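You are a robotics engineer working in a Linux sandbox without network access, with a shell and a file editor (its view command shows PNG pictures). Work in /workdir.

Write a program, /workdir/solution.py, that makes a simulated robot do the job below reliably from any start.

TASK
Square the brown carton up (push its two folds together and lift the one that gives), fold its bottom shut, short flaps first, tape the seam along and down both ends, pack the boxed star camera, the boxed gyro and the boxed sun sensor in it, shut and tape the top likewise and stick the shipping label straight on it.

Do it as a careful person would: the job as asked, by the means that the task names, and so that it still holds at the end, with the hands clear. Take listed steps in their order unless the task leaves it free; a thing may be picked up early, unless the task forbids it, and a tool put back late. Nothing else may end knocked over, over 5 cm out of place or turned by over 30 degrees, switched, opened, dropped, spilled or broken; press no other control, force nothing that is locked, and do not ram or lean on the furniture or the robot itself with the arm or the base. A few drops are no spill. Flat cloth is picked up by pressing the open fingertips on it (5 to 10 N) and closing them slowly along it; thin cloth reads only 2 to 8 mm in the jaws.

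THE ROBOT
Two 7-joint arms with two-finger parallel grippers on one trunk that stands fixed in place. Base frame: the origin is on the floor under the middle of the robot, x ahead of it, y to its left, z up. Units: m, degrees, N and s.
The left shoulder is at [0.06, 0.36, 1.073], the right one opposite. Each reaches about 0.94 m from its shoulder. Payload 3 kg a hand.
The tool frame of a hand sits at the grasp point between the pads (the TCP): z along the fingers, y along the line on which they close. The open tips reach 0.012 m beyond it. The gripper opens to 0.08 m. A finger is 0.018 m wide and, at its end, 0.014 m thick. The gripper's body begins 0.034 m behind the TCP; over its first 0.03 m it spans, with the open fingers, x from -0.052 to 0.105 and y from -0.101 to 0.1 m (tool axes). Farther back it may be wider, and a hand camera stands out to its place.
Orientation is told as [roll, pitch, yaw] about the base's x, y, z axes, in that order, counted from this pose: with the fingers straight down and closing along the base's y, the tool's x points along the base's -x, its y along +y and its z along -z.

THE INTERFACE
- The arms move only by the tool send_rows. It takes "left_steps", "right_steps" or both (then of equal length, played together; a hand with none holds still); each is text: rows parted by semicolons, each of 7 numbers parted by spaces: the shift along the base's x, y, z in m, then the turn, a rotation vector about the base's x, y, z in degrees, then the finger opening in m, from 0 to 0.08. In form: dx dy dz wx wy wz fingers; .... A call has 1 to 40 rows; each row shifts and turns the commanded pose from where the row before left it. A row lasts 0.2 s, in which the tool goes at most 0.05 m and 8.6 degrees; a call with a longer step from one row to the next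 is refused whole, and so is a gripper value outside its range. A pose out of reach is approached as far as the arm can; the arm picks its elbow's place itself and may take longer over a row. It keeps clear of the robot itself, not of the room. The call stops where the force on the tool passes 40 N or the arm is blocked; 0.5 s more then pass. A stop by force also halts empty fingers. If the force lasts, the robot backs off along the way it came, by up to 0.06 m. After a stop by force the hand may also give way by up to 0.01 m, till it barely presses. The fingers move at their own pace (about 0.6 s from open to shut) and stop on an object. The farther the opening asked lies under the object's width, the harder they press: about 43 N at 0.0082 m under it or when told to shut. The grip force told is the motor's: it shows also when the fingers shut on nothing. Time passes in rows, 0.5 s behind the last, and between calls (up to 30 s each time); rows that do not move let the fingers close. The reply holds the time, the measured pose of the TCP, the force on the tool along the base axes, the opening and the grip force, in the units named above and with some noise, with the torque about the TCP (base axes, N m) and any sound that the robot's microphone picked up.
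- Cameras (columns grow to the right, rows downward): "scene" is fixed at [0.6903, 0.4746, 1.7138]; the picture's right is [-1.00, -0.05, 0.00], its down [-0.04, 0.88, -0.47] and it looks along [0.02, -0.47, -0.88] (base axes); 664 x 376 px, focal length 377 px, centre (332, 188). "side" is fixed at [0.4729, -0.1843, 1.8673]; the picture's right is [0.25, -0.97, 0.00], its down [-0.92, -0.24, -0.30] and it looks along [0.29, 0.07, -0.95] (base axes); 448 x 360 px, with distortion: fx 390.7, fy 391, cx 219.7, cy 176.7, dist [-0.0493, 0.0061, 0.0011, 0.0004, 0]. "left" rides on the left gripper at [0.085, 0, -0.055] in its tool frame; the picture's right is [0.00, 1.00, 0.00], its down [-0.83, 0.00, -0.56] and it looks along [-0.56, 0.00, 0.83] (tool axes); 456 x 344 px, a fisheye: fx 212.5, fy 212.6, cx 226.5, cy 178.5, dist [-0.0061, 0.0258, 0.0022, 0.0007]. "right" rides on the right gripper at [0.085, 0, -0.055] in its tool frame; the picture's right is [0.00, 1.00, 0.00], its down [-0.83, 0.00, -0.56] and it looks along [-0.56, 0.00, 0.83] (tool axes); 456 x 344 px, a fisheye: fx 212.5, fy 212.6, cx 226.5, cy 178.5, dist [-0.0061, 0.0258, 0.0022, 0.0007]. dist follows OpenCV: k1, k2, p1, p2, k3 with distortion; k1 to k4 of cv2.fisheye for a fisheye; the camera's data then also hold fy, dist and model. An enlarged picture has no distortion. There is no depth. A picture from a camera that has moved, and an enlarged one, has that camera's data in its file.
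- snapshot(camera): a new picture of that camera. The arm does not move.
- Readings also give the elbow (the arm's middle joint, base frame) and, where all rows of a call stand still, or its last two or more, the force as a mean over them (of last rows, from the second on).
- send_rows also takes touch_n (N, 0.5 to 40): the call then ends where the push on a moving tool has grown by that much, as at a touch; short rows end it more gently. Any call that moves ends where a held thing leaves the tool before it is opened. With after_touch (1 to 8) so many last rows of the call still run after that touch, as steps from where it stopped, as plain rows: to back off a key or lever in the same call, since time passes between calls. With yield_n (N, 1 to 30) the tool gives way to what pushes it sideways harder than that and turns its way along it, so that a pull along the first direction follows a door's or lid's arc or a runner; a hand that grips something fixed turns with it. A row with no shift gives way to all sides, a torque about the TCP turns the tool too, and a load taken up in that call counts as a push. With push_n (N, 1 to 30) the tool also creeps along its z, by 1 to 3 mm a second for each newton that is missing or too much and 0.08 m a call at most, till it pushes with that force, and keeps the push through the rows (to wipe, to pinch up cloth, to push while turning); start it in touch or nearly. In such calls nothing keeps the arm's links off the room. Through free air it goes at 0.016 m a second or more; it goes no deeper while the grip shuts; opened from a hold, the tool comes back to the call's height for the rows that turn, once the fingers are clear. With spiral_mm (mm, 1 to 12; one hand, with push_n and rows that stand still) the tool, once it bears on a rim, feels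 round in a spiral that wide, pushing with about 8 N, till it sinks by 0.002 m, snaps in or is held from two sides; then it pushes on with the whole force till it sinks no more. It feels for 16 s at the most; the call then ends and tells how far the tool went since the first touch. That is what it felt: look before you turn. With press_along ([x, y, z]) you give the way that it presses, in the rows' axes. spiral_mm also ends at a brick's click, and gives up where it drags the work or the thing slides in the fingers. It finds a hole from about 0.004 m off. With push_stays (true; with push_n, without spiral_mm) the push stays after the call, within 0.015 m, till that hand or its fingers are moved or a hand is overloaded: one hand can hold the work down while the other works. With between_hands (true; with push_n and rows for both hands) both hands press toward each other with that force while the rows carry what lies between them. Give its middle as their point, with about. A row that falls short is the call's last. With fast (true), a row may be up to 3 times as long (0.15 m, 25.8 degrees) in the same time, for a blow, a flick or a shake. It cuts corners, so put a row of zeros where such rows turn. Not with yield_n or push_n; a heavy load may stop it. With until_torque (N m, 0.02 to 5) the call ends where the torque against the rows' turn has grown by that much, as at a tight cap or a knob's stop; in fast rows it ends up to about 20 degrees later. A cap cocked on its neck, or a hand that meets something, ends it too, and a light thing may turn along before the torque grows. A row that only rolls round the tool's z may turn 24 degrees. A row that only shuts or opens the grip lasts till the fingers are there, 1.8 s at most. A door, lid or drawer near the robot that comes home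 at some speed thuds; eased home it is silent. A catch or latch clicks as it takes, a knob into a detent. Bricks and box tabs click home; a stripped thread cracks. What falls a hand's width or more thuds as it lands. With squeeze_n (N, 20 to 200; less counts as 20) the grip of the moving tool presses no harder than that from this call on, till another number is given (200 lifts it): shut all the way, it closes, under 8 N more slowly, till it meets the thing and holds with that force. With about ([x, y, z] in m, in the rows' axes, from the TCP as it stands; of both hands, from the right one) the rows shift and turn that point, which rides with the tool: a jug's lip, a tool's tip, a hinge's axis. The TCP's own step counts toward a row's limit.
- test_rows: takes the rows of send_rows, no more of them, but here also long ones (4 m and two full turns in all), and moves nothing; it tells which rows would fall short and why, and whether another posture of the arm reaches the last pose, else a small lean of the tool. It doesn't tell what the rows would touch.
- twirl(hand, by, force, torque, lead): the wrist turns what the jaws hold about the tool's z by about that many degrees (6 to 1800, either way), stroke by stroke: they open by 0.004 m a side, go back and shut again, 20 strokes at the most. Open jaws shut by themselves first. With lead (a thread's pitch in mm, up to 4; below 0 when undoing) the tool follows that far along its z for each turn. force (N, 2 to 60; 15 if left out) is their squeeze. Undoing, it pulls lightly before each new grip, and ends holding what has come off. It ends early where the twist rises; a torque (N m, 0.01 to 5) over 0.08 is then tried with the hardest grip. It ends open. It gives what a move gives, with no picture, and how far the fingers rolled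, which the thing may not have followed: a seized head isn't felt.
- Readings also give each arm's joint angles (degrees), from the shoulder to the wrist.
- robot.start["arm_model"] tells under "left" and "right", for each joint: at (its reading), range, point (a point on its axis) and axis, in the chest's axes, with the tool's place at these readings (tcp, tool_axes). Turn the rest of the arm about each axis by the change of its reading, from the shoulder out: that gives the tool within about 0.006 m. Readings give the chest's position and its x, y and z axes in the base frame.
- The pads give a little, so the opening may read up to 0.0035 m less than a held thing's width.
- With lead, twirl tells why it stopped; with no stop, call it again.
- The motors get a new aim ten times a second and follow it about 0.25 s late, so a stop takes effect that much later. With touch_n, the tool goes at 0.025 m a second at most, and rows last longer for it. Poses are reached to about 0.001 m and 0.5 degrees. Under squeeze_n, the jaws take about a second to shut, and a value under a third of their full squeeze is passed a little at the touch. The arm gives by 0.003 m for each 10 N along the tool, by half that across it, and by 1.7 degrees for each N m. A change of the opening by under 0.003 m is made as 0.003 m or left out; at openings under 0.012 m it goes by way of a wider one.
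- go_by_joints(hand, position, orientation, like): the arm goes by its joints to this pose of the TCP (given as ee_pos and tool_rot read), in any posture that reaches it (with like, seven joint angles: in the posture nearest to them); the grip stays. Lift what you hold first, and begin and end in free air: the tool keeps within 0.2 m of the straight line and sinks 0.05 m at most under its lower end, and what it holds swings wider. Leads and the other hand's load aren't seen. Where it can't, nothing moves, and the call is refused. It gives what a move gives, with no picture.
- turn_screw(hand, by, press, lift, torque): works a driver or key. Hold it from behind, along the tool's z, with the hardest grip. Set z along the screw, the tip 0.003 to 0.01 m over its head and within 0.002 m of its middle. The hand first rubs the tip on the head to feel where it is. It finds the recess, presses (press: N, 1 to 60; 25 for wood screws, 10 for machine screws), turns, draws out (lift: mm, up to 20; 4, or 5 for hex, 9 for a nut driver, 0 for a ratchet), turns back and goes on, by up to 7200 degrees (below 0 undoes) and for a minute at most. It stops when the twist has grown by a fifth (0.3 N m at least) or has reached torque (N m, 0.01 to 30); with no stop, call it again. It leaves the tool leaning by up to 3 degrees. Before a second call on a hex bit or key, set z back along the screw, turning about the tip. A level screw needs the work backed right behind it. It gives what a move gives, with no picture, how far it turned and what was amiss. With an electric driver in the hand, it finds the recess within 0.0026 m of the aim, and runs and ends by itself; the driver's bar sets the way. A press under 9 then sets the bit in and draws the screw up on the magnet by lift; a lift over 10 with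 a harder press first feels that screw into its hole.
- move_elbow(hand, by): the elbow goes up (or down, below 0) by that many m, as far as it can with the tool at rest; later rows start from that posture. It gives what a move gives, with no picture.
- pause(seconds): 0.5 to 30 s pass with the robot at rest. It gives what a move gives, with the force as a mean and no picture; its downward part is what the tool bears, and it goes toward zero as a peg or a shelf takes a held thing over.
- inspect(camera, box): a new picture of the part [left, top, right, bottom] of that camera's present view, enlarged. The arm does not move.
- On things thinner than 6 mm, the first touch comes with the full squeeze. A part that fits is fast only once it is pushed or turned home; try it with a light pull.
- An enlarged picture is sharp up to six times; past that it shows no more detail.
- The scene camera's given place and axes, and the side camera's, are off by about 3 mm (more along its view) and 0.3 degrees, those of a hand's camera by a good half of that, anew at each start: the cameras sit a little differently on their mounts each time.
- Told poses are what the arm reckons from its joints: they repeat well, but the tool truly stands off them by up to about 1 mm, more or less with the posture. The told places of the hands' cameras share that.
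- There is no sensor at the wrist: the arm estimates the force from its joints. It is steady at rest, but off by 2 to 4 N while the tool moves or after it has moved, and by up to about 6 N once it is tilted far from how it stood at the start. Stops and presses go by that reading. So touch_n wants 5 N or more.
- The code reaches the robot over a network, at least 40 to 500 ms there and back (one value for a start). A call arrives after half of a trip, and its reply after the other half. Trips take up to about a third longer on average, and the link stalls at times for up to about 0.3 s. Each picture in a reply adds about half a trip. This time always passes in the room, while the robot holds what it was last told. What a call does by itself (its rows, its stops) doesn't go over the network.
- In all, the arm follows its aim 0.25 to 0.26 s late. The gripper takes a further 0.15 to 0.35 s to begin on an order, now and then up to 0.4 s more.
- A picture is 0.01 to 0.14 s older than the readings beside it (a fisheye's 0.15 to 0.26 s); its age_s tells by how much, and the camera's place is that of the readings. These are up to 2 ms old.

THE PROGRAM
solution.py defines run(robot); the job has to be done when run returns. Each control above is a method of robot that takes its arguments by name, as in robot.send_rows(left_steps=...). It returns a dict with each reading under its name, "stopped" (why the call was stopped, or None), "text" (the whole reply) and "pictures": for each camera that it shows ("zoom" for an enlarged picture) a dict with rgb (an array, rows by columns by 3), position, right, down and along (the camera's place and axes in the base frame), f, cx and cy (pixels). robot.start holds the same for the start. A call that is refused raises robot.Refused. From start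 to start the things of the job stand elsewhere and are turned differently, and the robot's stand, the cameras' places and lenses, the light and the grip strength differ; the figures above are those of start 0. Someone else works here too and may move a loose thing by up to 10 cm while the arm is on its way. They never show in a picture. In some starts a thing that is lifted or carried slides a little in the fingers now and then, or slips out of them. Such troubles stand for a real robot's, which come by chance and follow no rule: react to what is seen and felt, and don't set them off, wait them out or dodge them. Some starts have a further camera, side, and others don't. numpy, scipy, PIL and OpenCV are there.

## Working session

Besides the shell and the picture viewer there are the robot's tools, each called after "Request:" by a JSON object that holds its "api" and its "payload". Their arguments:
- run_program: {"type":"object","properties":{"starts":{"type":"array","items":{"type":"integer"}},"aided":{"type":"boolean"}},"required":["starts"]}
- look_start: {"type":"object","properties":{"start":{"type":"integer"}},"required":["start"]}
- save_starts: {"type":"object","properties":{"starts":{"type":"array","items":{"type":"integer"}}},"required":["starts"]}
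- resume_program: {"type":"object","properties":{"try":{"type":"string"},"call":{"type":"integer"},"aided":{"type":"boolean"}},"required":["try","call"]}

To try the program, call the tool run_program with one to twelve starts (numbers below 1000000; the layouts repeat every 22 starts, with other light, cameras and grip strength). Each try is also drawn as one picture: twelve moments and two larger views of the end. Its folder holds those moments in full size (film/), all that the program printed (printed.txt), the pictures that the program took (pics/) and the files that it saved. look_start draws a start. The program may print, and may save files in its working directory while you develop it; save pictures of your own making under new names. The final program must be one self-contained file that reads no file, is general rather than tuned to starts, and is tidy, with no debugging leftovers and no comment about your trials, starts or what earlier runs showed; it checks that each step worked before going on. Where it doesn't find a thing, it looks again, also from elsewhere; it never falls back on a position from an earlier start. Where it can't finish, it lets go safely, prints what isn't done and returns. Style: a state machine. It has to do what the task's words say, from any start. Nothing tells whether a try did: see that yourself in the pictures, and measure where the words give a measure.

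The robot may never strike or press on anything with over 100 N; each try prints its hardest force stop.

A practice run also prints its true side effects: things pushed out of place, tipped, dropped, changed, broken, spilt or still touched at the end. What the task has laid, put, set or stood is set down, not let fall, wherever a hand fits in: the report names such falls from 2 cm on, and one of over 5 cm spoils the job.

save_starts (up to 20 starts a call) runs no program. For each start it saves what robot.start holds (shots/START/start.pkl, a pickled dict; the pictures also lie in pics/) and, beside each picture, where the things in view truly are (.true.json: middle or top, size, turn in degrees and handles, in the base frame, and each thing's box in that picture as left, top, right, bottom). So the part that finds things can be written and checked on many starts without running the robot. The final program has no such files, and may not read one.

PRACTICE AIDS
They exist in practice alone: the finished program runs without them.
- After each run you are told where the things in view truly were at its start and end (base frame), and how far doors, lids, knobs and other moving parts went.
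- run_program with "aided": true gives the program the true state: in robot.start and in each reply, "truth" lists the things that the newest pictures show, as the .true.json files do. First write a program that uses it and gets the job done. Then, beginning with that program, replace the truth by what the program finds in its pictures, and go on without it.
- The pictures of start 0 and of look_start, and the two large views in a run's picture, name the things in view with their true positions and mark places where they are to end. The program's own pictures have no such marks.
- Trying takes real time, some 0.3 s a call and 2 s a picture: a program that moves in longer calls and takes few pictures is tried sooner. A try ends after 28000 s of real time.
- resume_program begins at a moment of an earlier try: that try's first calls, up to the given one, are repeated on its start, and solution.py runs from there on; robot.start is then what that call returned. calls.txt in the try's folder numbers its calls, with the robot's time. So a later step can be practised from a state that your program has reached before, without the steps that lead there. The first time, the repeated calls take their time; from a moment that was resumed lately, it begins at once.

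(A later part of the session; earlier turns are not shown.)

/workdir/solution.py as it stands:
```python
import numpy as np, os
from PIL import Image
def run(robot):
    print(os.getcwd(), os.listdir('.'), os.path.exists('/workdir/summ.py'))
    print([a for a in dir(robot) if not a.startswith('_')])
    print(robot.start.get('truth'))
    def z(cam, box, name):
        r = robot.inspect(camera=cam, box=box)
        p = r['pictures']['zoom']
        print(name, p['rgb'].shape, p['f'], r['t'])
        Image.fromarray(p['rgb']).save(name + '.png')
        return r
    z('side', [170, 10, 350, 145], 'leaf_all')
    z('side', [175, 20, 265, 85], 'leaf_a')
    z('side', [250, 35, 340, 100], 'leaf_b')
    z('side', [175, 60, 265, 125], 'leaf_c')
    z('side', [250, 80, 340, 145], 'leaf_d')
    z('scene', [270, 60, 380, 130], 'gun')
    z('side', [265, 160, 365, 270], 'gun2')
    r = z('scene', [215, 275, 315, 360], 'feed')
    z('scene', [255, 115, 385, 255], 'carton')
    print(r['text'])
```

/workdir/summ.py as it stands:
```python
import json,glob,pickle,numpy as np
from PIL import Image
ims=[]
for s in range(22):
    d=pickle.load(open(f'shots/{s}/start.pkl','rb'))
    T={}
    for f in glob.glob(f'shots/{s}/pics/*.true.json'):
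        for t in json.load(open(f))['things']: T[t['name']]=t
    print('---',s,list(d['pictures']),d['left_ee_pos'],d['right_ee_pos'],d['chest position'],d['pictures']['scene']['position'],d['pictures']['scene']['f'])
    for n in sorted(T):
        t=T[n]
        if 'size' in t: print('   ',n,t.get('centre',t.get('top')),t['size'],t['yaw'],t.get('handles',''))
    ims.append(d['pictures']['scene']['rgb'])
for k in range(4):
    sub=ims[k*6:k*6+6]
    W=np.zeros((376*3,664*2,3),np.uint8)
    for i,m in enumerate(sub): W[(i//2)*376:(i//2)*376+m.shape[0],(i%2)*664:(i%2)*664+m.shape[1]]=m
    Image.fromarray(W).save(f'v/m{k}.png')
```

Request:
{"api": "run_program", "payload": {"starts": [0], "aided": true}}

```text
start 0: the program crashed; ended at 0 s after 1 calls; force stops 0; side effects: none; picture: runs/003_start0/film.png
truly, at the start (base frame, m): brown carton middle [0.746, 0.009, 0.742], turned -93.0 degrees; boxed star camera middle [0.8, -0.554, 0.761], turned -23.0 degrees; brown carton inside top [0.701, 0.011, 0.818], turned -93.0 degrees; boxed gyro middle [0.612, 0.324, 0.76], turned -6.0 degrees; boxed sun sensor middle [0.602, 0.224, 0.756], turned -90.0 degrees; shipping label middle [0.844, 0.329, 0.815], turned -66.0 degrees; brown carton back bottom flap middle [0.65, -0.137, 0.751], turned to 0.0 degrees (shut 90.0, open 0.0); brown carton back wall middle [0.739, -0.141, 0.751], turned to 178.0 degrees (shut 90.0, open 0.0); brown carton front bottom flap middle [0.657, 0.013, 0.742], turned to 0.0 degrees (shut 90.0, open 0.0); brown carton left bottom flap middle [0.663, 0.048, 0.748], turned to 0.0 degrees (shut 90.0, open 0.0); label feeder middle [0.868, 0.339, 0.777], turned -66.0 degrees; red tape gun middle [0.76, -0.35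, 0.769], turned -7.0 degrees; brown carton left wall middle [0.747, 0.044, 0.748], turned to 2.0 degrees (shut 90.0, open 0.0); brown carton back top flap middle [0.828, -0.145, 0.751], turned to 0.0 degrees (shut 90.0, open 0.0)
truly, at the end (base frame, m): brown carton middle [0.746, 0.009, 0.742], turned -93.0 degrees; boxed star camera middle [0.8, -0.554, 0.761], turned -23.0 degrees; brown carton inside top [0.701, 0.011, 0.818], turned -93.0 degrees; boxed gyro middle [0.612, 0.324, 0.76], turned -6.0 degrees; boxed sun sensor middle [0.602, 0.224, 0.756], turned -90.0 degrees; shipping label middle [0.844, 0.329, 0.815], turned -66.0 degrees; brown carton back bottom flap middle [0.65, -0.137, 0.751], turned to 0.0 degrees (shut 90.0, open 0.0); brown carton back wall middle [0.739, -0.141, 0.751], turned to 178.0 degrees (shut 90.0, open 0.0); brown carton front bottom flap middle [0.657, 0.013, 0.742], turned to 0.0 degrees (shut 90.0, open 0.0); brown carton left bottom flap middle [0.663, 0.048, 0.748], turned to 0.0 degrees (shut 90.0, open 0.0); label feeder middle [0.868, 0.339, 0.777], turned -66.0 degrees; red tape gun middle [0.76, -0.35, 0.769], turned -7.0 degrees; brown carton left wall middle [0.747, 0.044, 0.748], turned to 2.0 degrees (shut 90.0, open 0.0); brown carton back top flap middle [0.828, -0.145, 0.751], turned to 0.0 degrees (shut 90.0, open 0.0)
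truly, parts that move: brown carton back bottom flap turns from 90 (shut) to 0 (open) degrees: 0 at the start, 0 to 0 on the way, 0 at the end; brown carton back wall turns from 90 (shut) to 0 (open) degrees: 178 at the start, 178 to 178 on the way, 178 at the end; brown carton front bottom flap turns from 90 (shut) to 0 (open) degrees: 0 at the start, 0 to 0 on the way, 0 at the end; brown carton left bottom flap turns from 90 (shut) to 0 (open) degrees: 0 at the start, 0 to 0 on the way, 0 at the end; brown carton left wall turns from 90 (shut) to 0 (open) degrees: 2 at the start, 2 to 2 on the way, 2 at the end; brown carton back top flap turns from 90 (shut) to 0 (open) degrees: 0 at the start, 0 to 0 on the way, 0 at the end
0.075, 0.052, 0.04], 'yaw': -6.0, 'tilt': 0, 'foot_top_z': [0.74, 0.78]}, {'name': 'boxed sun sensor', 'centre': [0.602, 0.224, 0.756], 'size': [0.07, 0.045, 0.032], 'yaw': -90.0, 'tilt': 0, 'foot_top_z': [0.74, 0.772]}, {'name': 'shipping label', 'centre': [0.844, 0.329, 0.815], 'size': [0.076, 0.114, 0.0], 'yaw': -66.0, 'tilt': 0, 'foot_top_z': [0.814, 0.816]}, {'name': 'brown carton back bottom flap', 'centre': [0.65, -0.137, 0.751], 'handles': [[0.619, -0.171, 0.751]], 'moves': 'turns', 'axis': [-0.04, -1.0, 0.0], 'pivot': [0.689, -0.139, 0.751], 'now': 0.0, 'shut_open': [90.0, 0.0]}, {'name': 'brown carton back wall', 'centre': [0.739, -0.141, 0.751], 'moves': 'turns', 'axis': [-1.0, 0.04, 0.0], 'pivot': [0.734, -0.251, 0.749], 'now': 178.0, 'shut_open': [90.0, 0.0]}, {'name': 'brown carton front bottom flap', 'centre': [0.657, 0.013, 0.742], 'handles': [[0.629, 0.05, 0.742]], 'moves': 'turns', 'axis': [0.04, 1.0, 0.0], 'pivot': [0.695, 0.011, 0.742], 'now': 0.0, 'shut_open': [90.0, 0.0]}, {'name': 'brown carton left bottom flap', 'centre':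 [0.663, 0.048, 0.748], 'handles': [[0.632, 0.025, 0.749]], 'moves': 'turns', 'axis': [-0.04, -1.0, 0.03], 'pivot': [0.701, 0.046, 0.748], 'now': 0.0, 'shut_open': [90.0, 0.0]}, {'name': 'label feeder', 'centre': [0.868, 0.339, 0.777], 'size': [0.12, 0.118, 0.075], 'yaw': -66.0, 'tilt': 0, 'foot_top_z': [0.74, 0.815]}, {'name': 'red tape gun', 'centre': [0.76, -0.35, 0.769], 'size': [0.307, 0.125, 0.058], 'yaw': -7.0, 'tilt': 0, 'foot_top_z': [0.74, 0.798], 'handles': [[0.665, -0.355, 0.769]]}, {'name': 'brown carton left wall', 'centre': [0.747, 0.044, 0.748], 'moves': 'turns', 'axis': [-1.0, 0.04, 0.0], 'pivot': [0.744, -0.031, 0.749], 'now': 2.0, 'shut_open': [90.0, 0.0]}, {'name': 'brown carton back top flap', 'centre': [0.828, -0.145, 0.751], 'handles': [[0.858, -0.146, 0.751]], 'moves': 'turns', 'axis': [0.04, 1.0, 0.0], 'pivot': [0.79, -0.143, 0.751], 'now': 0.0, 'shut_open': [90.0, 0.0]}]
Traceback (most recent call last):
  File "solution.py", line 13, in run
    z('side', [170, 10, 350, 145], 'leaf_all')
    ~^^^^^^^^^^^^^^^^^^^^^^^^^^^^^^^^^^^^^^^^^
  File "solution.py", line 10, in z
    print(name, p['rgb'].shape, p['f'], r['t'])
                                        ~^^^^^
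KeyError: 't'
```

```bash
cd /workdir; ls -R runs | head -40; head -c 1200 runs/003_start0/printed.txt; sed -i "s/, r\['t'\])/, list(r))/; s/^    print(robot.start.get('truth'))//" solution.py
```

```text
runs:
003_start0

runs/003_start0:
calls.txt
film
film.png
pics
printed.txt
solution.py

runs/003_start0/film:
00_0s.png
01_0s.png
02_0s.png
03_0s.png
04_0s.png
05_0s.png
06_0s.png
07_0s.png
08_0s.png
09_0s.png
10_0s.png
11_0s.png

runs/003_start0/pics:
000_left.json
000_left.png
000_right.json
000_right.png
000_scene.json
000_scene.png
000_side.json
000_side.png
001_zoom.json
001_zoom.png
/workdir/runs/003_start0 ['.link', 'solution.py', 'printed.txt', 'pics'] True
['Refused', 'start']
[{'name': 'brown carton', 'centre': [0.746, 0.009, 0.742], 'size': [0.22, 0.101, 0.004], 'yaw': -93.0, 'tilt': 0, 'foot_top_z': [0.74, 0.743]}, {'name': 'boxed star camera', 'centre': [0.8, -0.554, 0.761], 'size': [0.095, 0.052, 0.042], 'yaw': -23.0, 'tilt': 0, 'foot_top_z': [0.74, 0.782]}, {'name': 'brown carton inside', 'top': [0.701, 0.011, 0.818], 'size': [0.208, 0.138], 'yaw': -93.0}, {'name': 'boxed gyro', 'centre': [0.612, 0.324, 0.76], 'size': [0.075, 0.052, 0.04], 'yaw': -6.0, 'tilt': 0, 'foot_top_z': [0.74, 0.78]}, {'name': 'boxed sun sensor', 'centre': [0.602, 0.224, 0.756], 'size': [0.07, 0.045, 0.032], 'yaw': -90.0, 'tilt': 0, 'foot_top_z': [0.74, 0.772]}, {'name': 'shipping label', 'centre': [0.844, 0.329, 0.815], 'size': [0.076, 0.114, 0.0], 'yaw': -66.0, 'tilt': 0, 'foot_top_z': [0.814, 0.816]}, {'name': 'brown carton back bottom flap', 'centre': [0.65, -0.137, 0.751], 'handles': [[0.619, -0.171, 0.751]], 'moves': 'turns', 'axis': [-0.04, -1.0, 0.0], 'pivot': [0.689, -0.139, 0.751], 'now': 0.0, 'shut_open': [90.0, 0.0]}, {'name': 'brown carton back wall', 'centre': [0.
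```

Request:
{"api": "run_program", "payload": {"starts": [0]}}

```text
start 0: the program ran to its end; ended at 4 s after 9 calls; force stops 0; side effects: none; picture: runs/004_start0/film.png
truly, at the start (base frame, m): brown carton middle [0.746, 0.009, 0.742], turned -93.0 degrees; boxed star camera middle [0.8, -0.554, 0.761], turned -23.0 degrees; brown carton inside top [0.701, 0.011, 0.818], turned -93.0 degrees; boxed gyro middle [0.612, 0.324, 0.76], turned -6.0 degrees; boxed sun sensor middle [0.602, 0.224, 0.756], turned -90.0 degrees; shipping label middle [0.844, 0.329, 0.815], turned -66.0 degrees; brown carton back bottom flap middle [0.65, -0.137, 0.751], turned to 0.0 degrees (shut 90.0, open 0.0); brown carton back wall middle [0.739, -0.141, 0.751], turned to 178.0 degrees (shut 90.0, open 0.0); brown carton front bottom flap middle [0.657, 0.013, 0.742], turned to 0.0 degrees (shut 90.0, open 0.0); brown carton left bottom flap middle [0.663, 0.048, 0.748], turned to 0.0 degrees (shut 90.0, open 0.0); label feeder middle [0.868, 0.339, 0.777], turned -66.0 degrees; red tape gun middle [0.76, -0.35, 0.769], turned -7.0 degrees; brown carton left wall middle [0.747, 0.044, 0.748], turned to 2.0 degrees (shut 90.0, open 0.0); brown carton back top flap middle [0.828, -0.145, 0.751], turned to 0.0 degrees (shut 90.0, open 0.0)
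truly, at the end (base frame, m): brown carton middle [0.746, 0.009, 0.742], turned -93.0 degrees; boxed star camera middle [0.8, -0.554, 0.761], turned -23.0 degrees; brown carton inside top [0.701, 0.011, 0.818], turned -93.0 degrees; boxed gyro middle [0.612, 0.324, 0.76], turned -6.0 degrees; boxed sun sensor middle [0.602, 0.224, 0.756], turned -90.0 degrees; shipping label middle [0.844, 0.329, 0.815], turned -66.0 degrees; brown carton back bottom flap middle [0.65, -0.137, 0.751], turned to 0.0 degrees (shut 90.0, open 0.0); brown carton back wall middle [0.739, -0.141, 0.751], turned to 178.0 degrees (shut 90.0, open 0.0); brown carton front bottom flap middle [0.657, 0.013, 0.742], turned to 0.0 degrees (shut 90.0, open 0.0); brown carton left bottom flap middle [0.663, 0.048, 0.748], turned to 0.0 degrees (shut 90.0, open 0.0); label feeder middle [0.868, 0.339, 0.777], turned -66.0 degrees; red tape gun middle [0.76, -0.35, 0.769], turned -7.0 degrees; brown carton left wall middle [0.747, 0.044, 0.748], turned to 2.0 degrees (shut 90.0, open 0.0); brown carton back top flap middle [0.828, -0.145, 0.751], turned to 0.0 degrees (shut 90.0, open 0.0)
truly, parts that move: brown carton back bottom flap turns from 90 (shut) to 0 (open) degrees: 0 at the start, 0 to 0 on the way, 0 at the end; brown carton back wall turns from 90 (shut) to 0 (open) degrees: 178 at the start, 178 to 178 on the way, 178 at the end; brown carton front bottom flap turns from 90 (shut) to 0 (open) degrees: 0 at the start, 0 to 0 on the way, 0 at the end; brown carton left bottom flap turns from 90 (shut) to 0 (open) degrees: 0 at the start, 0 to 0 on the way, 0 at the end; brown carton left wall turns from 90 (shut) to 0 (open) degrees: 2 at the start, 2 to 2 on the way, 2 at the end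; brown carton back top flap turns from 90 (shut) to 0 (open) degrees: 0 at the start, 0 to 0 on the way, 0 at the end
/workdir/runs/004_start0 ['.link', 'solution.py', 'printed.txt', 'pics'] True
['Refused', 'start']
leaf_all (358, 448, 3) 959.1 ['stopped', 'text', '2.45 times; it has an f, cx and cy of its own', 'pictures']
leaf_a (358, 448, 3) 1926.2 ['stopped', 'text', '4.93 times; it has an f, cx and cy of its own', 'pictures']
leaf_b (358, 448, 3) 1917.3 ['stopped', 'text', '4.91 times; it has an f, cx and cy of its own', 'pictures']
leaf_c (358, 448, 3) 1933.4 ['stopped', 'text', '4.95 times; it has an f, cx and cy of its own', 'pictures']
leaf_d (358, 448, 3) 1924.4 ['stopped', 'text', '4.93 times; it has an f, cx and cy of its own', 'pictures']
gun (376, 664, 3) 2026.2 ['stopped', 'text', '5.37 times; it has an f, cx and cy of its own', 'pictures']
gun2 (358, 448, 3) 1263.4 ['stopped', 'text', '3.23 times; it has an f, cx and cy of its own', 'pictures']
feed (376, 664, 3) 1668.6 ['stopped', 'text', '4.42 times; it has an f, cx and cy of its own', 'pictures']
carton (376, 664, 3) 1013.1 ['stopped', 'text', '2.69 times; it has an f, cx and cy of its own', 'pictures']
4.42 times; it has an f, cx and cy of its own
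```

```bash
cd /workdir; cat > mont.py <<'E'
import sys
from PIL import Image, ImageDraw
def mont(files, out, cols=2, scale=1.0, label=True):
    ims=[Image.open(f).convert('RGB') for f in files]
    ims=[m.resize((int(m.width*scale),int(m.height*scale)),Image.LANCZOS) for m in ims]
    w=max(m.width for m in ims); h=max(m.height for m in ims)
    rows=(len(ims)+cols-1)//cols
    W=Image.new('RGB',(w*cols,h*rows))
    d=ImageDraw.Draw(W)
    for i,m in enumerate(ims):
        W.paste(m,((i%cols)*w,(i//cols)*h))
        if label: d.text(((i%cols)*w+3,(i//cols)*h+3),files[i].split('/')[-1],fill=(255,255,0))
    W.save(out)
if __name__=='__main__':
    mont(sys.argv[4:],sys.argv[1],int(sys.argv[2]),float(sys.argv[3]))
E
R=runs/004_start0; python3 mont.py v/a.png 2 1.6 $R/leaf_[abcd].png; python3 mont.py v/b.png 2 1.1 $R/gun.png $R/gun2.png $R/feed.png $R/carton.png
```

```text
(no output)
```

View /workdir/v/a.png

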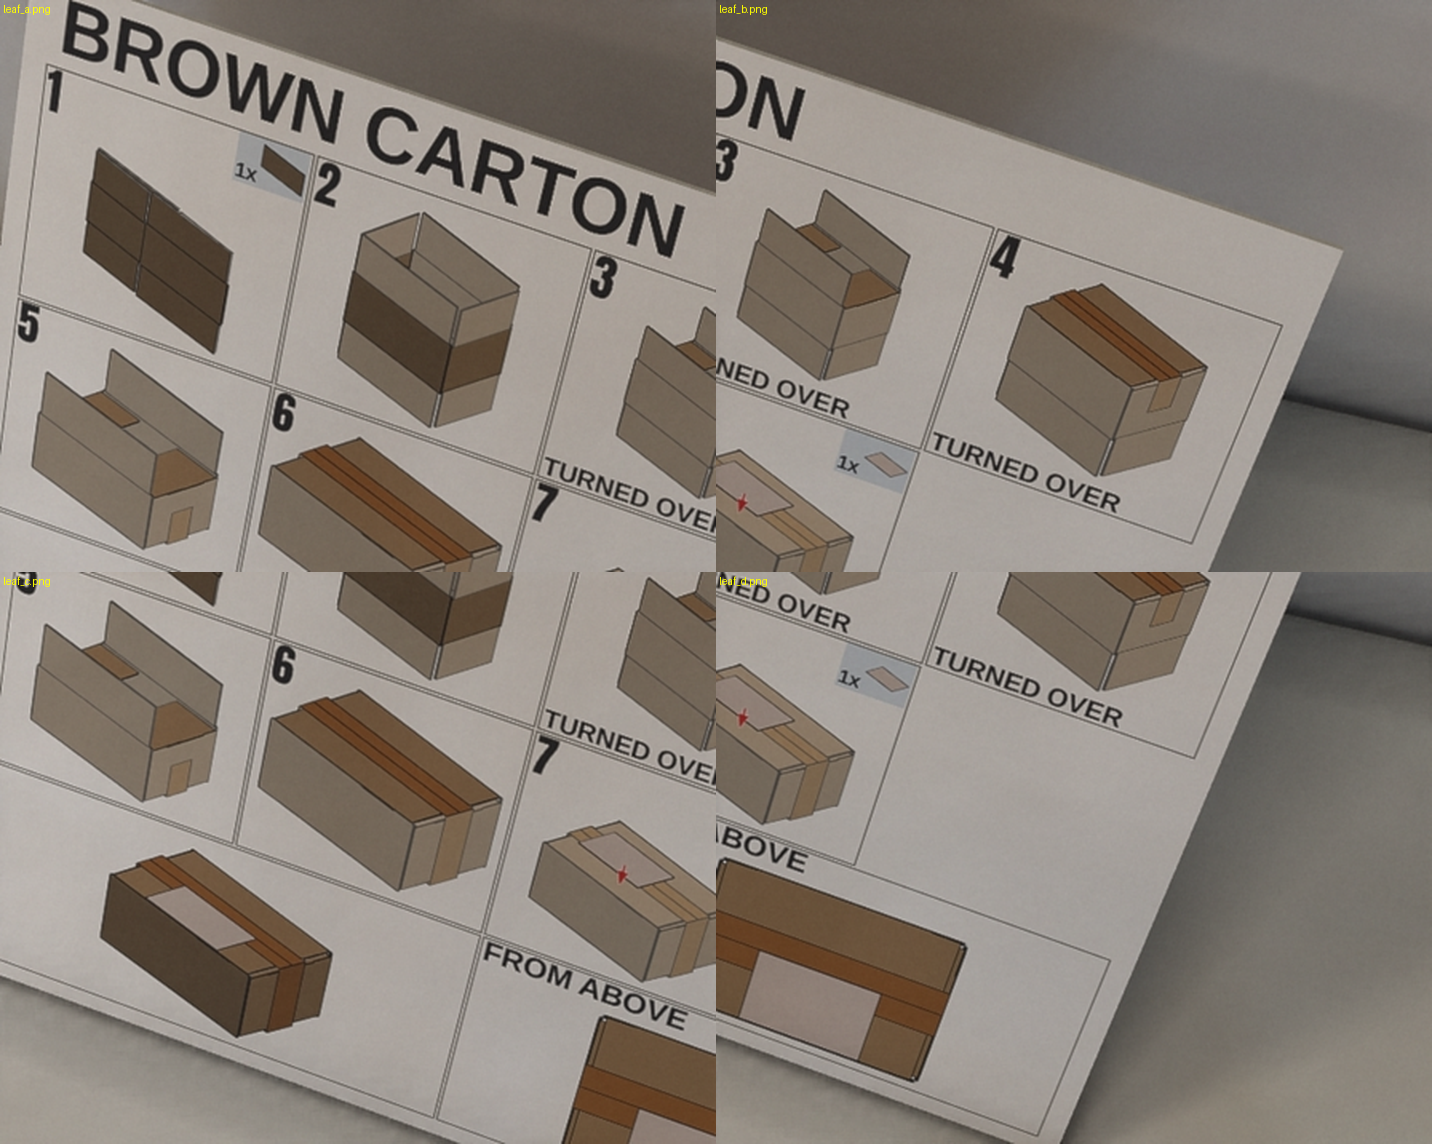

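View /workdir/v/b.png

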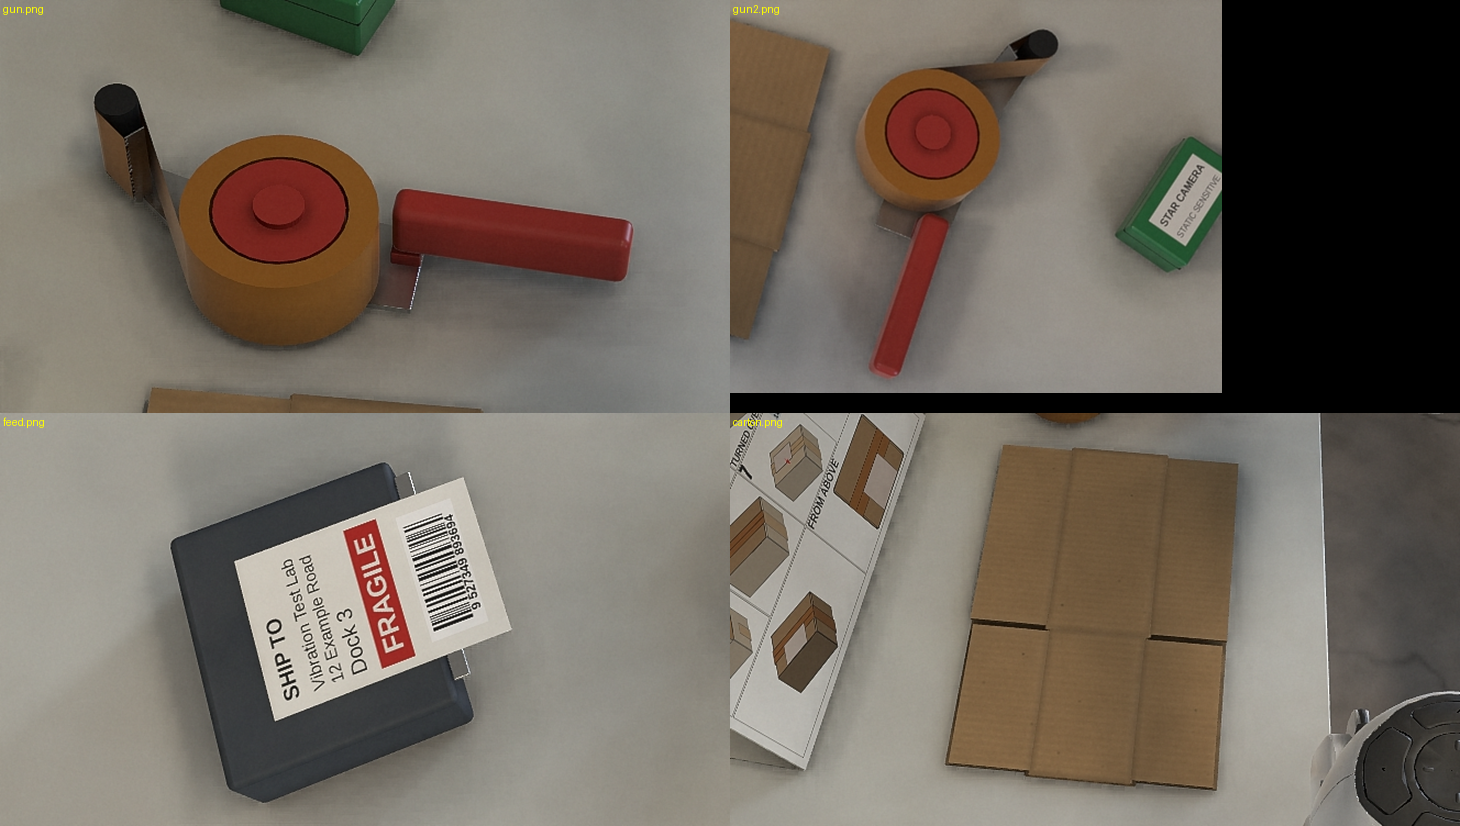

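```bash
cd /workdir; cat > lib.py <<'E'
"""Development helpers (not part of the final program)."""
import numpy as np, time, pickle, cv2
from PIL import Image
from scipy.spatial.transform import Rotation as Rot, Slerp
np.set_printoptions(precision=4, suppress=True, linewidth=200)
R0 = np.diag([-1., 1., -1.])
TZ = 0.74
def A(*a): return np.array(a, float)
def rx(d): return Rot.from_euler('x', d, degrees=True).as_matrix()
def ry(d): return Rot.from_euler('y', d, degrees=True).as_matrix()
def rz(d): return Rot.from_euler('z', d, degrees=True).as_matrix()
def rpy(r, p, y): return Rot.from_euler('xyz', [r, p, y], degrees=True).as_matrix() @ R0
def to_rpy(R): return Rot.from_matrix(R @ R0).as_euler('xyz', degrees=True)
def rotvec(R): return np.degrees(Rot.from_matrix(R).as_rotvec())
def unit(v): v = np.asarray(v, float); return v / np.linalg.norm(v)
def frame(z, y):
    z = unit(z); y = np.asarray(y, float); y = unit(y - z * (y @ z))
    return np.column_stack([np.cross(y, z), y, z])

class Cam:
    def __init__(s, p):
        s.p = p; s.o = np.array(p['position'], float)
        M = np.column_stack([p['right'], p['down'], p['along']]).astype(float)
        u, _, vt = np.linalg.svd(M); s.R = u @ vt
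        s.K = np.array([[p['f'], 0, p['cx']], [0, p.get('fy', p['f']), p['cy']], [0, 0, 1.]])
        s.model = p.get('model'); s.d = np.array(p['dist'], float) if p.get('dist') is not None else None
        s.rgb = p.get('rgb')
    def proj(s, P):
        P = np.asarray(P, float); Q = ((P.reshape(-1, 3) - s.o) @ s.R)
        if s.model == 'fisheye':
            r = np.hypot(Q[:, 0], Q[:, 1]) + 1e-12; t = np.arctan2(r, Q[:, 2]); k = s.d
            td = t * (1 + k[0] * t**2 + k[1] * t**4 + k[2] * t**6 + k[3] * t**8)
            xy = Q[:, :2] * (td / r)[:, None]
        elif s.d is not None:
            xy = cv2.projectPoints(Q, np.zeros(3), np.zeros(3), np.eye(3), s.d)[0].reshape(-1, 2)
        else: xy = Q[:, :2] / Q[:, 2:]
        return (xy * [s.K[0, 0], s.K[1, 1]] + s.K[:2, 2]).reshape(P.shape[:-1] + (2,))
    def ray(s, uv):
        uv = np.asarray(uv, float); U = uv.reshape(-1, 1, 2)
        if s.model == 'fisheye': xy = cv2.fisheye.undistortPoints(U, s.K, s.d).reshape(-1, 2)
        elif s.d is not None: xy = cv2.undistortPoints(U, s.K, s.d).reshape(-1, 2)
        else: xy = (U.reshape(-1, 2) - s.K[:2, 2]) / [s.K[0, 0], s.K[1, 1]]
        return (np.column_stack([xy, np.ones(len(xy))]) @ s.R.T).reshape(uv.shape[:-1] + (3,))
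    def at_z(s, uv, z):
        d = s.ray(uv); return s.o + d * ((z - s.o[2]) / d[..., 2:])
    def at_plane(s, uv, p0, n):
        d = s.ray(uv); return s.o + d * (((np.asarray(p0) - s.o) @ n) / (d @ n))[..., None]

def loadcam(path):
    import json
    p = json.load(open(path + '.json')); p['rgb'] = np.array(Image.open(path + '.png').convert('RGB'))
    return Cam(p)

def triang(cams, uvs):
    M = np.zeros((3, 3)); b = np.zeros(3)
    for c, uv in zip(cams, uvs):
        d = unit(c.ray(uv)); Pm = np.eye(3) - np.outer(d, d); M += Pm; b += Pm @ c.o
    return np.linalg.solve(M, b)

def ortho(cam, origin, ex, ey, w, h, res):
    u, v = np.meshgrid(np.arange(w), np.arange(h))
    P = np.asarray(origin) + (u[..., None] - w / 2) * res * np.asarray(ex) + (v[..., None] - h / 2) * res * np.asarray(ey)
    m = (cam.proj(P) - 0.5).astype(np.float32)
    return cv2.remap(cam.rgb, m[..., 0], m[..., 1], cv2.INTER_CUBIC)

class Bot:
    def __init__(s, robot):
        s.r = robot; s.last = dict(robot.start); s.n = 0; s.t0 = time.time()
        if 'left_ee_pos' not in s.last: s.upd(robot.pause(seconds=0.5))
        s.cmd = {h: s.meas(h) for h in ('left', 'right')}
        s.g = {h: (0.08 if s.last[h + '_gripper_force'] < 5 else 0.0) for h in ('left', 'right')}
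        for h in s.g:
            if s.last[h + '_gripper_force'] < 5: s.g[h] = min(0.08, max(0, s.last[h + '_grip_width']))
        s.cams = {k: Cam(v) for k, v in robot.start.get('pictures', {}).items()}
    def upd(s, r):
        s.last.update(r); return r
    def meas(s, h): return np.array(s.last[h + '_ee_pos'], float), rpy(*s.last[h + '_tool_rot'])
    def q(s, h): return np.array(s.last[h + '_joint angles'], float)
    def show(s, tag='', hands=('left', 'right')):
        L = s.last
        for h in hands:
            print(f"[{s.n} t={L['t']:.1f} w={time.time()-s.t0:.0f}] {tag} {h[0].upper()} p={L[h+'_ee_pos']} r={L[h+'_tool_rot']} F={L[h+'_force']} T={L[h+'_wrist_torque']} g={L[h+'_grip_width']}/{L[h+'_gripper_force']} q={np.round(L[h+'_joint angles']).astype(int).tolist()}", flush=True)
        if L.get('stopped'): print('     STOP:', L['stopped'])
    def rows(s, paths, tag='', quiet=False, **kw):
        """paths: {hand: [(p,R,g),...]} of equal length"""
        n = len(next(iter(paths.values())))
        for i in range(0, n, 40):
            args = {}
            for h, path in paths.items():
                p, R = s.cmd[h]; out = []
                for (p2, R2, g) in path[i:i + 40]:
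                    out.append(' '.join(f'{x:.5f}' for x in [*(p2 - p), *rotvec(R2 @ R.T), g])); p, R = p2, R2; s.g[h] = g
                args[h + '_steps'] = '; '.join(out); s.cmd[h] = (p, R)
            r = s.upd(s.r.send_rows(**args, **kw)); s.n += 1
            extra = [l for l in r['text'].split('\n') if not l.startswith(('t:', 'left_', 'right_', 'chest'))]
            if extra and not quiet: print('     TEXT:', extra)
            if r['stopped'] or kw.get('push_n') or kw.get('yield_n'):
                for h in paths: s.cmd[h] = s.meas(h)
            if r['stopped']: break
        if not quiet: s.show(tag, list(paths))
        return r
    def go(s, left=None, right=None, v=0.2, w=35, tag='', hold=0, **kw):
        """left/right: waypoint (p,R,g) or list of them (None keeps)"""
        W = {h: (x if isinstance(x, list) else [x]) for h, x in (('left', left), ('right', right)) if x is not None}
        cur = {h: (*s.cmd[h], s.g[h]) for h in W}; paths = {h: [] for h in W}
        for k in range(max(map(len, W.values()))):
            nxt = {}; n = 1
            for h in W:
                p, R, g = W[h][k] if k < len(W[h]) else (None, None, None)
                c = cur[h]; nxt[h] = (c[0] if p is None else np.array(p, float), c[1] if R is None else R, c[2] if g is None else g)
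                n = max(n, int(np.ceil(np.linalg.norm(nxt[h][0] - c[0]) / (v * 0.2) - 1e-6)), int(np.ceil(np.linalg.norm(rotvec(nxt[h][1] @ c[1].T)) / (w * 0.2) - 1e-6)))
            for h in W:
                c, e = cur[h], nxt[h]; rv = Rot.from_matrix(e[1] @ c[1].T).as_rotvec()
                paths[h] += [(c[0] + (e[0] - c[0]) * i / n, Rot.from_rotvec(rv * i / n).as_matrix() @ c[1], e[2]) for i in range(1, n + 1)]
            cur = nxt
        for h in W: paths[h] += [paths[h][-1]] * hold
        return s.rows(paths, tag=tag, **kw)
    def save(s, p, name):
        import json
        Image.fromarray(p['rgb']).save(name + '.png')
        json.dump({k: (v.tolist() if hasattr(v, 'tolist') else v) for k, v in p.items() if k != 'rgb'}, open(name + '.json', 'w'))
        return Cam(p)
    def snap(s, cam, name):
        r = s.r.snapshot(camera=cam); s.n += 1
        if 'truth' in r: s.last['truth'] = r['truth']
        c = s.save(r['pictures'][cam], name); s.cams[cam] = c; return c
    def zoom(s, cam, box, name):
        r = s.r.inspect(camera=cam, box=[int(round(b)) for b in box]); s.n += 1
        if 'truth' in r: s.last['truth'] = r['truth']
        return s.save(r['pictures']['zoom'], name)
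    def look(s, cam, P, rad, name):
        """zoom of a camera on a ball"""
        if cam in ('left', 'right') or cam not in s.cams: s.snap(cam, name + '_full')
        c = s.cams[cam]; uv = c.proj(P); k = rad / np.linalg.norm(np.asarray(P) - c.o) * c.K[0, 0]
        H, Wd = c.rgb.shape[:2]
        return s.zoom(cam, [max(0, uv[0] - k), max(0, uv[1] - k), min(Wd, uv[0] + k), min(H, uv[1] + k)], name)
    def truth(s, pr=False):
        T = {t['name']: t for t in s.last.get('truth', [])}
        if pr:
            print('   truth:', '; '.join(f"{n.replace('brown carton ','')}: " + (f"{t['now']}" if 'now' in t else f"{t.get('centre', t.get('top'))} y{t['yaw']} t{t.get('tilt')}") for n, t in T.items() if pr is True or any(k in n for k in pr)))
        return T
E
cat > solution.py <<'E'
import sys; sys.path.insert(0,'/workdir')
from lib import *
def run(robot):
    b = Bot(robot)
    r = b.go(right=(A(0.68,-0.35,0.98), rpy(0,-30,0), 0.08), left=(A(0.62,0.3,1.05),None,None))
    print(r.keys(), r['pictures'].keys()); print(r['text']); b.truth(True)
    G = A(0.80,-0.36,0.77)
    r = b.go(right=(A(0.75,-0.36,0.95), rpy(0,30,0), 0.08))
    print(r['pictures'].keys())
    b.look('right', G, 0.16, 'g1')
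    b.look('right', A(0.88,-0.40,0.78), 0.05, 'g1n')
    b.go(right=(A(0.82,-0.40,0.90), rpy(0,0,0), 0.08))
    b.look('right', A(0.88,-0.40,0.78), 0.05, 'g2n')
    b.go(right=(A(0.80,-0.25,0.86), rpy(-40,0,0), 0.08))
    b.look('right', A(0.88,-0.40,0.78), 0.05, 'g3n')
    b.look('right', G, 0.16, 'g3')
    print(robot.test_rows(right_steps='0.3 0 0 0 0 0 0.08'))
E
```

```text
(no output)
```

Request:
{"api": "run_program", "payload": {"starts": [0], "aided": true}}

```text
start 0: the program ran to its end; ended at 15 s after 15 calls; force stops 0; side effects: none; picture: runs/005_start0/film.png
truly, at the start (base frame, m): brown carton middle [0.746, 0.009, 0.742], turned -93.0 degrees; boxed star camera middle [0.8, -0.554, 0.761], turned -23.0 degrees; brown carton inside top [0.701, 0.011, 0.818], turned -93.0 degrees; boxed gyro middle [0.612, 0.324, 0.76], turned -6.0 degrees; boxed sun sensor middle [0.602, 0.224, 0.756], turned -90.0 degrees; shipping label middle [0.844, 0.329, 0.815], turned -66.0 degrees; brown carton back bottom flap middle [0.65, -0.137, 0.751], turned to 0.0 degrees (shut 90.0, open 0.0); brown carton back wall middle [0.739, -0.141, 0.751], turned to 178.0 degrees (shut 90.0, open 0.0); brown carton front bottom flap middle [0.657, 0.013, 0.742], turned to 0.0 degrees (shut 90.0, open 0.0); brown carton left bottom flap middle [0.663, 0.048, 0.748], turned to 0.0 degrees (shut 90.0, open 0.0); label feeder middle [0.868, 0.339, 0.777], turned -66.0 degrees; red tape gun middle [0.76, -0.35, 0.769], turned -7.0 degrees; brown carton left wall middle [0.747, 0.044, 0.748], turned to 2.0 degrees (shut 90.0, open 0.0); brown carton back top flap middle [0.828, -0.145, 0.751], turned to 0.0 degrees (shut 90.0, open 0.0)
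truly, at the end (base frame, m): brown carton middle [0.746, 0.009, 0.742], turned -93.0 degrees; boxed star camera middle [0.8, -0.554, 0.761], turned -23.0 degrees; brown carton inside top [0.701, 0.011, 0.818], turned -93.0 degrees; boxed gyro middle [0.612, 0.324, 0.76], turned -6.0 degrees; boxed sun sensor middle [0.602, 0.224, 0.756], turned -90.0 degrees; shipping label middle [0.844, 0.329, 0.815], turned -66.0 degrees; red tape gun middle [0.76, -0.35, 0.769], turned -7.0 degrees; brown carton back top flap middle [0.828, -0.145, 0.751], turned to 0.0 degrees (shut 90.0, open 0.0); brown carton back wall middle [0.739, -0.141, 0.751], turned to 178.0 degrees (shut 90.0, open 0.0); brown carton back bottom flap middle [0.65, -0.137, 0.751], turned to 0.0 degrees (shut 90.0, open 0.0); brown carton front top flap middle [0.835, 0.005, 0.742], turned to 0.0 degrees (shut 90.0, open 0.0); leaflet middle [1.074, -0.097, 0.873], turned -97.0 degrees; brown carton left top flap middle [0.832, 0.04, 0.748], turned to 0.0 degrees (shut 90.0, open 0.0); brown carton left wall middle [0.747, 0.044, 0.748], turned to 2.0 degrees (shut 90.0, open 0.0); brown carton front bottom flap middle [0.657, 0.013, 0.742], turned to 0.0 degrees (shut 90.0, open 0.0); brown carton left bottom flap middle [0.663, 0.048, 0.748], turned to 0.0 degrees (shut 90.0, open 0.0)
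truly, parts that move: brown carton back bottom flap turns from 90 (shut) to 0 (open) degrees: 0 at the start, 0 to 0 on the way, 0 at the end; brown carton back wall turns from 90 (shut) to 0 (open) degrees: 178 at the start, 178 to 178 on the way, 178 at the end; brown carton front bottom flap turns from 90 (shut) to 0 (open) degrees: 0 at the start, 0 to 0 on the way, 0 at the end; brown carton left bottom flap turns from 90 (shut) to 0 (open) degrees: 0 at the start, 0 to 0 on the way, 0 at the end; brown carton left wall turns from 90 (shut) to 0 (open) degrees: 2 at the start, 2 to 2 on the way, 2 at the end; brown carton back top flap turns from 90 (shut) to 0 (open) degrees: 0 at the start, 0 to 0 on the way, 0 at the end; brown carton front top flap turns from 90 (shut) to 0 (open) degrees: 0 at the start, 0 to 0 on the way, 0 at the end; brown carton right wall turns from 90 (shut) to 0 (open) degrees: 2 at the start, 2 to 2 on the way, 2 at the end
, {'name': 'boxed gyro', 'centre': [0.612, 0.324, 0.76], 'size': [0.075, 0.052, 0.04], 'yaw': -6.0, 'tilt': 0, 'foot_top_z': [0.74, 0.78]}, {'name': 'boxed sun sensor', 'centre': [0.602, 0.224, 0.756], 'size': [0.07, 0.045, 0.032], 'yaw': -90.0, 'tilt': 0, 'foot_top_z': [0.74, 0.772]}, {'name': 'shipping label', 'centre': [0.844, 0.329, 0.815], 'size': [0.076, 0.114, 0.0], 'yaw': -66.0, 'tilt': 0, 'foot_top_z': [0.814, 0.816]}, {'name': 'red tape gun', 'centre': [0.76, -0.35, 0.769], 'size': [0.307, 0.125, 0.058], 'yaw': -7.0, 'tilt': 0, 'foot_top_z': [0.74, 0.798], 'handles': [[0.665, -0.355, 0.769]]}, {'name': 'brown carton back top flap', 'centre': [0.828, -0.145, 0.751], 'handles': [[0.858, -0.146, 0.751]], 'moves': 'turns', 'axis': [0.04, 1.0, 0.0], 'pivot': [0.79, -0.143, 0.751], 'now': 0.0, 'shut_open': [90.0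, 0.0]}, {'name': 'brown carton back wall', 'centre': [0.739, -0.141, 0.751], 'moves': 'turns', 'axis': [-1.0, 0.04, 0.0], 'pivot': [0.734, -0.251, 0.749], 'now': 178.0, 'shut_open': [90.0, 0.0]}, {'name': 'brown carton back bottom flap', 'centre': [0.65, -0.137, 0.751], 'handles': [[0.619, -0.171, 0.751]], 'moves': 'turns', 'axis': [-0.04, -1.0, 0.0], 'pivot': [0.689, -0.139, 0.751], 'now': 0.0, 'shut_open': [90.0, 0.0]}, {'name': 'brown carton front top flap', 'centre': [0.835, 0.005, 0.742], 'handles': [[0.864, 0.003, 0.742]], 'moves': 'turns', 'axis': [-0.04, -1.0, 0.0], 'pivot': [0.796, 0.006, 0.742], 'now': 0.0, 'shut_open': [90.0, 0.0]}, {'name': 'leaflet', 'centre': [1.074, -0.097, 0.873], 'size': [0.42, 0.193, 0.265], 'yaw': -97.0, 'tilt': 0, 'foot_top_z': [0.74, 1.005]}, {'name': 'brown carton left top flap', 'centre': [0.832, 0.04, 0.748], 'handles': [[0.862, 0.039, 0.748]], 'moves': 'turns', 'axis': [0.04, 1.0, -0.03], 'pivot': [0.794, 0.042, 0.748], 'now': 0.0, 'shut_open': [90.0, 0.0]}, {'name': 'brown carton left wall', 'centre': [0.747, 0.044, 0.748], 'moves': 'turns', 'axis': [-1.0, 0.04, 0.0], 'pivot': [0.744, -0.031, 0.749], 'now': 2.0, 'shut_open': [90.0, 0.0]}, {'name': 'brown carton front bottom flap', 'centre': [0.657, 0.013, 0.742], 'handles': [[0.629, 0.05, 0.742]], 'moves': 'turns', 'axis': [0.04, 1.0, 0.0], 'pivot': [0.695, 0.011, 0.742], 'now': 0.0, 'shut_open': [90.0, 0.0]}, {'name': 'brown carton left bottom flap', 'centre': [0.663, 0.048, 0.748], 'handles': [[0.632, 0.025, 0.749]], 'moves': 'turns', 'axis': [-0.04, -1.0, 0.03], 'pivot': [0.701, 0.046, 0.748], 'now': 0.0, 'shut_open': [90.0, 0.0]}], 'pictures': {}}
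```

```bash
cd /workdir; R=runs/005_start0; cut -c1-420 $R/printed.txt | head -40; ls $R $R/pics; cut -c1-200 $R/calls.txt; python3 mont.py v/a.png 3 1.1 $R/g1.png $R/g1n.png $R/g2n.png $R/g3n.png $R/g3.png $R/g3_full.png
```

```text
     TEXT: ["left joints allow a turn about the tool's z of: [210.0, -110.0]", "right joints allow a turn about the tool's z of: [160.0, -260.0]"]
[1 t=2.1 w=2]  L p=[0.6204, 0.3, 1.05] r=[0.0, 0.0, 0.0] F=[-0.1, 1.5, 1.1] T=[-0.15, 0.13, -0.05] g=0.08/0.1 q=[4, 4, 3, 117, 0, 59, 6]
[1 t=2.1 w=2]  R p=[0.6795, -0.3498, 0.9806] r=[-0.1, -30.0, 0.0] F=[-0.3, 0.4, 0.7] T=[-0.23, -0.05, -0.06] g=0.08/0.1 q=[4, 11, -3, 132, -1, 8, 2]
dict_keys(['stopped', 'text', 't', 'left_ee_pos', 'left_tool_rot', 'left_force', 'left_wrist_torque', 'left_grip_width', 'left_gripper_force', 'left_joint angles', 'left_elbow', 'right_ee_pos', 'right_tool_rot', 'right_force', 'right_wrist_torque', 'right_grip_width', 'right_gripper_force', 'right_joint angles', 'right_elbow', "left joints allow a turn about the tool's z of", "right joints allow a turn about the tool
t: 2.1
left_ee_pos: [0.6204, 0.3, 1.05]
left_tool_rot: [0.0, 0.0, 0.0]
left_force: [-0.1, 1.5, 1.1]
left_wrist_torque: [-0.15, 0.13, -0.05]
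left_grip_width: 0.08
left_gripper_force: 0.1
left_joint angles: [3.6, 3.9, 2.6, 116.9, -0.2, 59.2, 6.3]
left_elbow: [0.163, 0.35, 1.383]
right_ee_pos: [0.6795, -0.3498, 0.9806]
right_tool_rot: [-0.1, -30.0, 0.0]
right_force: [-0.3, 0.4, 0.7]
right_wrist_torque: [-0.23, -0.05, -0.06]
right_grip_width: 0.08
right_gripper_force: 0.1
right_joint angles: [4.2, 10.7, -3.3, 131.5, -0.7, 7.8, 1.9]
right_elbow: [0.1989, -0.3551, 1.368]
left joints allow a turn about the tool's z of: [210.0, -110.0]
right joints allow a turn about the tool's z of: [160.0, -260.0]
chest position: [-0.0004, 0.0002, 1.0732]
chest axes: [[1.0, 0.0, 0.0003], [0.0, 1.0, -0.0002], [-0.0003, 0.0002, 1.0]]
   truth: brown carton: [0.746, 0.009, 0.742] y-93.0 t0; boxed star camera: [0.8, -0.554, 0.761] y-23.0 t0; inside: [0.701, 0.011, 0.818] y-93.0 tNone; boxed gyro: [0.612, 0.324, 0.76] y-6.0 t0; boxed sun sensor: [0.602, 0.224, 0.756] y-90.0 t0; shipping label: [0.844, 0.329, 0.815] y-66.0 t0; red tape gun: [0.76, -0.35, 0.769] y-7.0 t0; back bottom flap: 0.0; back wall: 178.0; back top flap: 0.0; label feeder: [0.86
     TEXT: ["right joints allow a turn about the tool's z of: [120.0, -210.0]"]
[2 t=4.9 w=4]  R p=[0.7488, -0.3597, 0.9501] r=[-0.2, 28.7, 0.0] F=[0.4, -0.7, -0.2] T=[-0.01, 0.16, 0.05] g=0.08/0.1 q=[1, 63, -2, 34, 1, 111, 0]
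dict_keys([])
     TEXT: ["right joints allow a turn about the tool's z of: [130.0, -220.0]"]
[7 t=8.8 w=11]  R p=[0.8177, -0.3995, 0.9011] r=[0.0, -1.2, -0.2] F=[0.8, 0.9, 0.0] T=[-0.27, 0.08, -0.04] g=0.08/0.0 q=[-1, 48, -2, 71, 2, 60, -4]
     TEXT: ["right joints allow a turn about the tool's z of: [100.0, -240.0]"]
[10 t=12.6 w=15]  R p=[0.7985, -0.2507, 0.8604] r=[-40.0, -0.8, 0.6] F=[-0.6, -2.6, 1.2] T=[0.15, 0.12, -0.12] g=0.08/0.0 q=[28, 61, -18, 60, -23, 73, 26]
{'stopped': None, 'text': 'right hand would fall short: row 1 (row 1: the arm is stretched; short by 0.267 m and 0.0 degrees; no clear posture reaches the last pose from here)', 'right hand would fall short': 'row 1 (row 1: the arm is stretched; short by 0.267 m and 0.0 degrees; no clear posture reaches the last pose from here)', 'truth': [{'name': 'brown carton', 'centre': [0.746, 0.009, 0.742], 'size': [0.22, 0.101
runs/005_start0:
calls.txt
film
film.png
g1.json
g1.png
g1_full.json
g1_full.png
g1n.json
g1n.png
g1n_full.json
g1n_full.png
g2n.json
g2n.png
g2n_full.json
g2n_full.png
g3.json
g3.png
g3_full.json
g3_full.png
g3n.json
g3n.png
g3n_full.json
g3n_full.png
pics
printed.txt
solution.py

runs/005_start0/pics:
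000_left.json
000_left.png
000_right.json
000_right.png
000_scene.json
000_scene.png
000_side.json
000_side.png
003_right.json
003_right.png
005_zoom.json
005_zoom.png
006_right.json
006_right.png
007_zoom.json
007_zoom.png
009_right.json
009_right.png
010_zoom.json
010_zoom.png
013_right.json
013_right.png
014_zoom.json
014_zoom.png
015_right.json
015_right.png
016_zoom.json
016_zoom.png
1 2.1 s send_rows
2 4.9 s send_rows
3 5.1 s snapshot
4 5.6 s inspect
5 6.1 s snapshot
6 6.7 s inspect
7 8.8 s send_rows
8 9.1 s snapshot
9 9.6 s inspect
10 12.6 s send_rows
11 12.8 s snapshot
12 13.2 s inspect
13 13.7 s snapshot
14 14.2 s inspect
15 14.8 s test_rows
```

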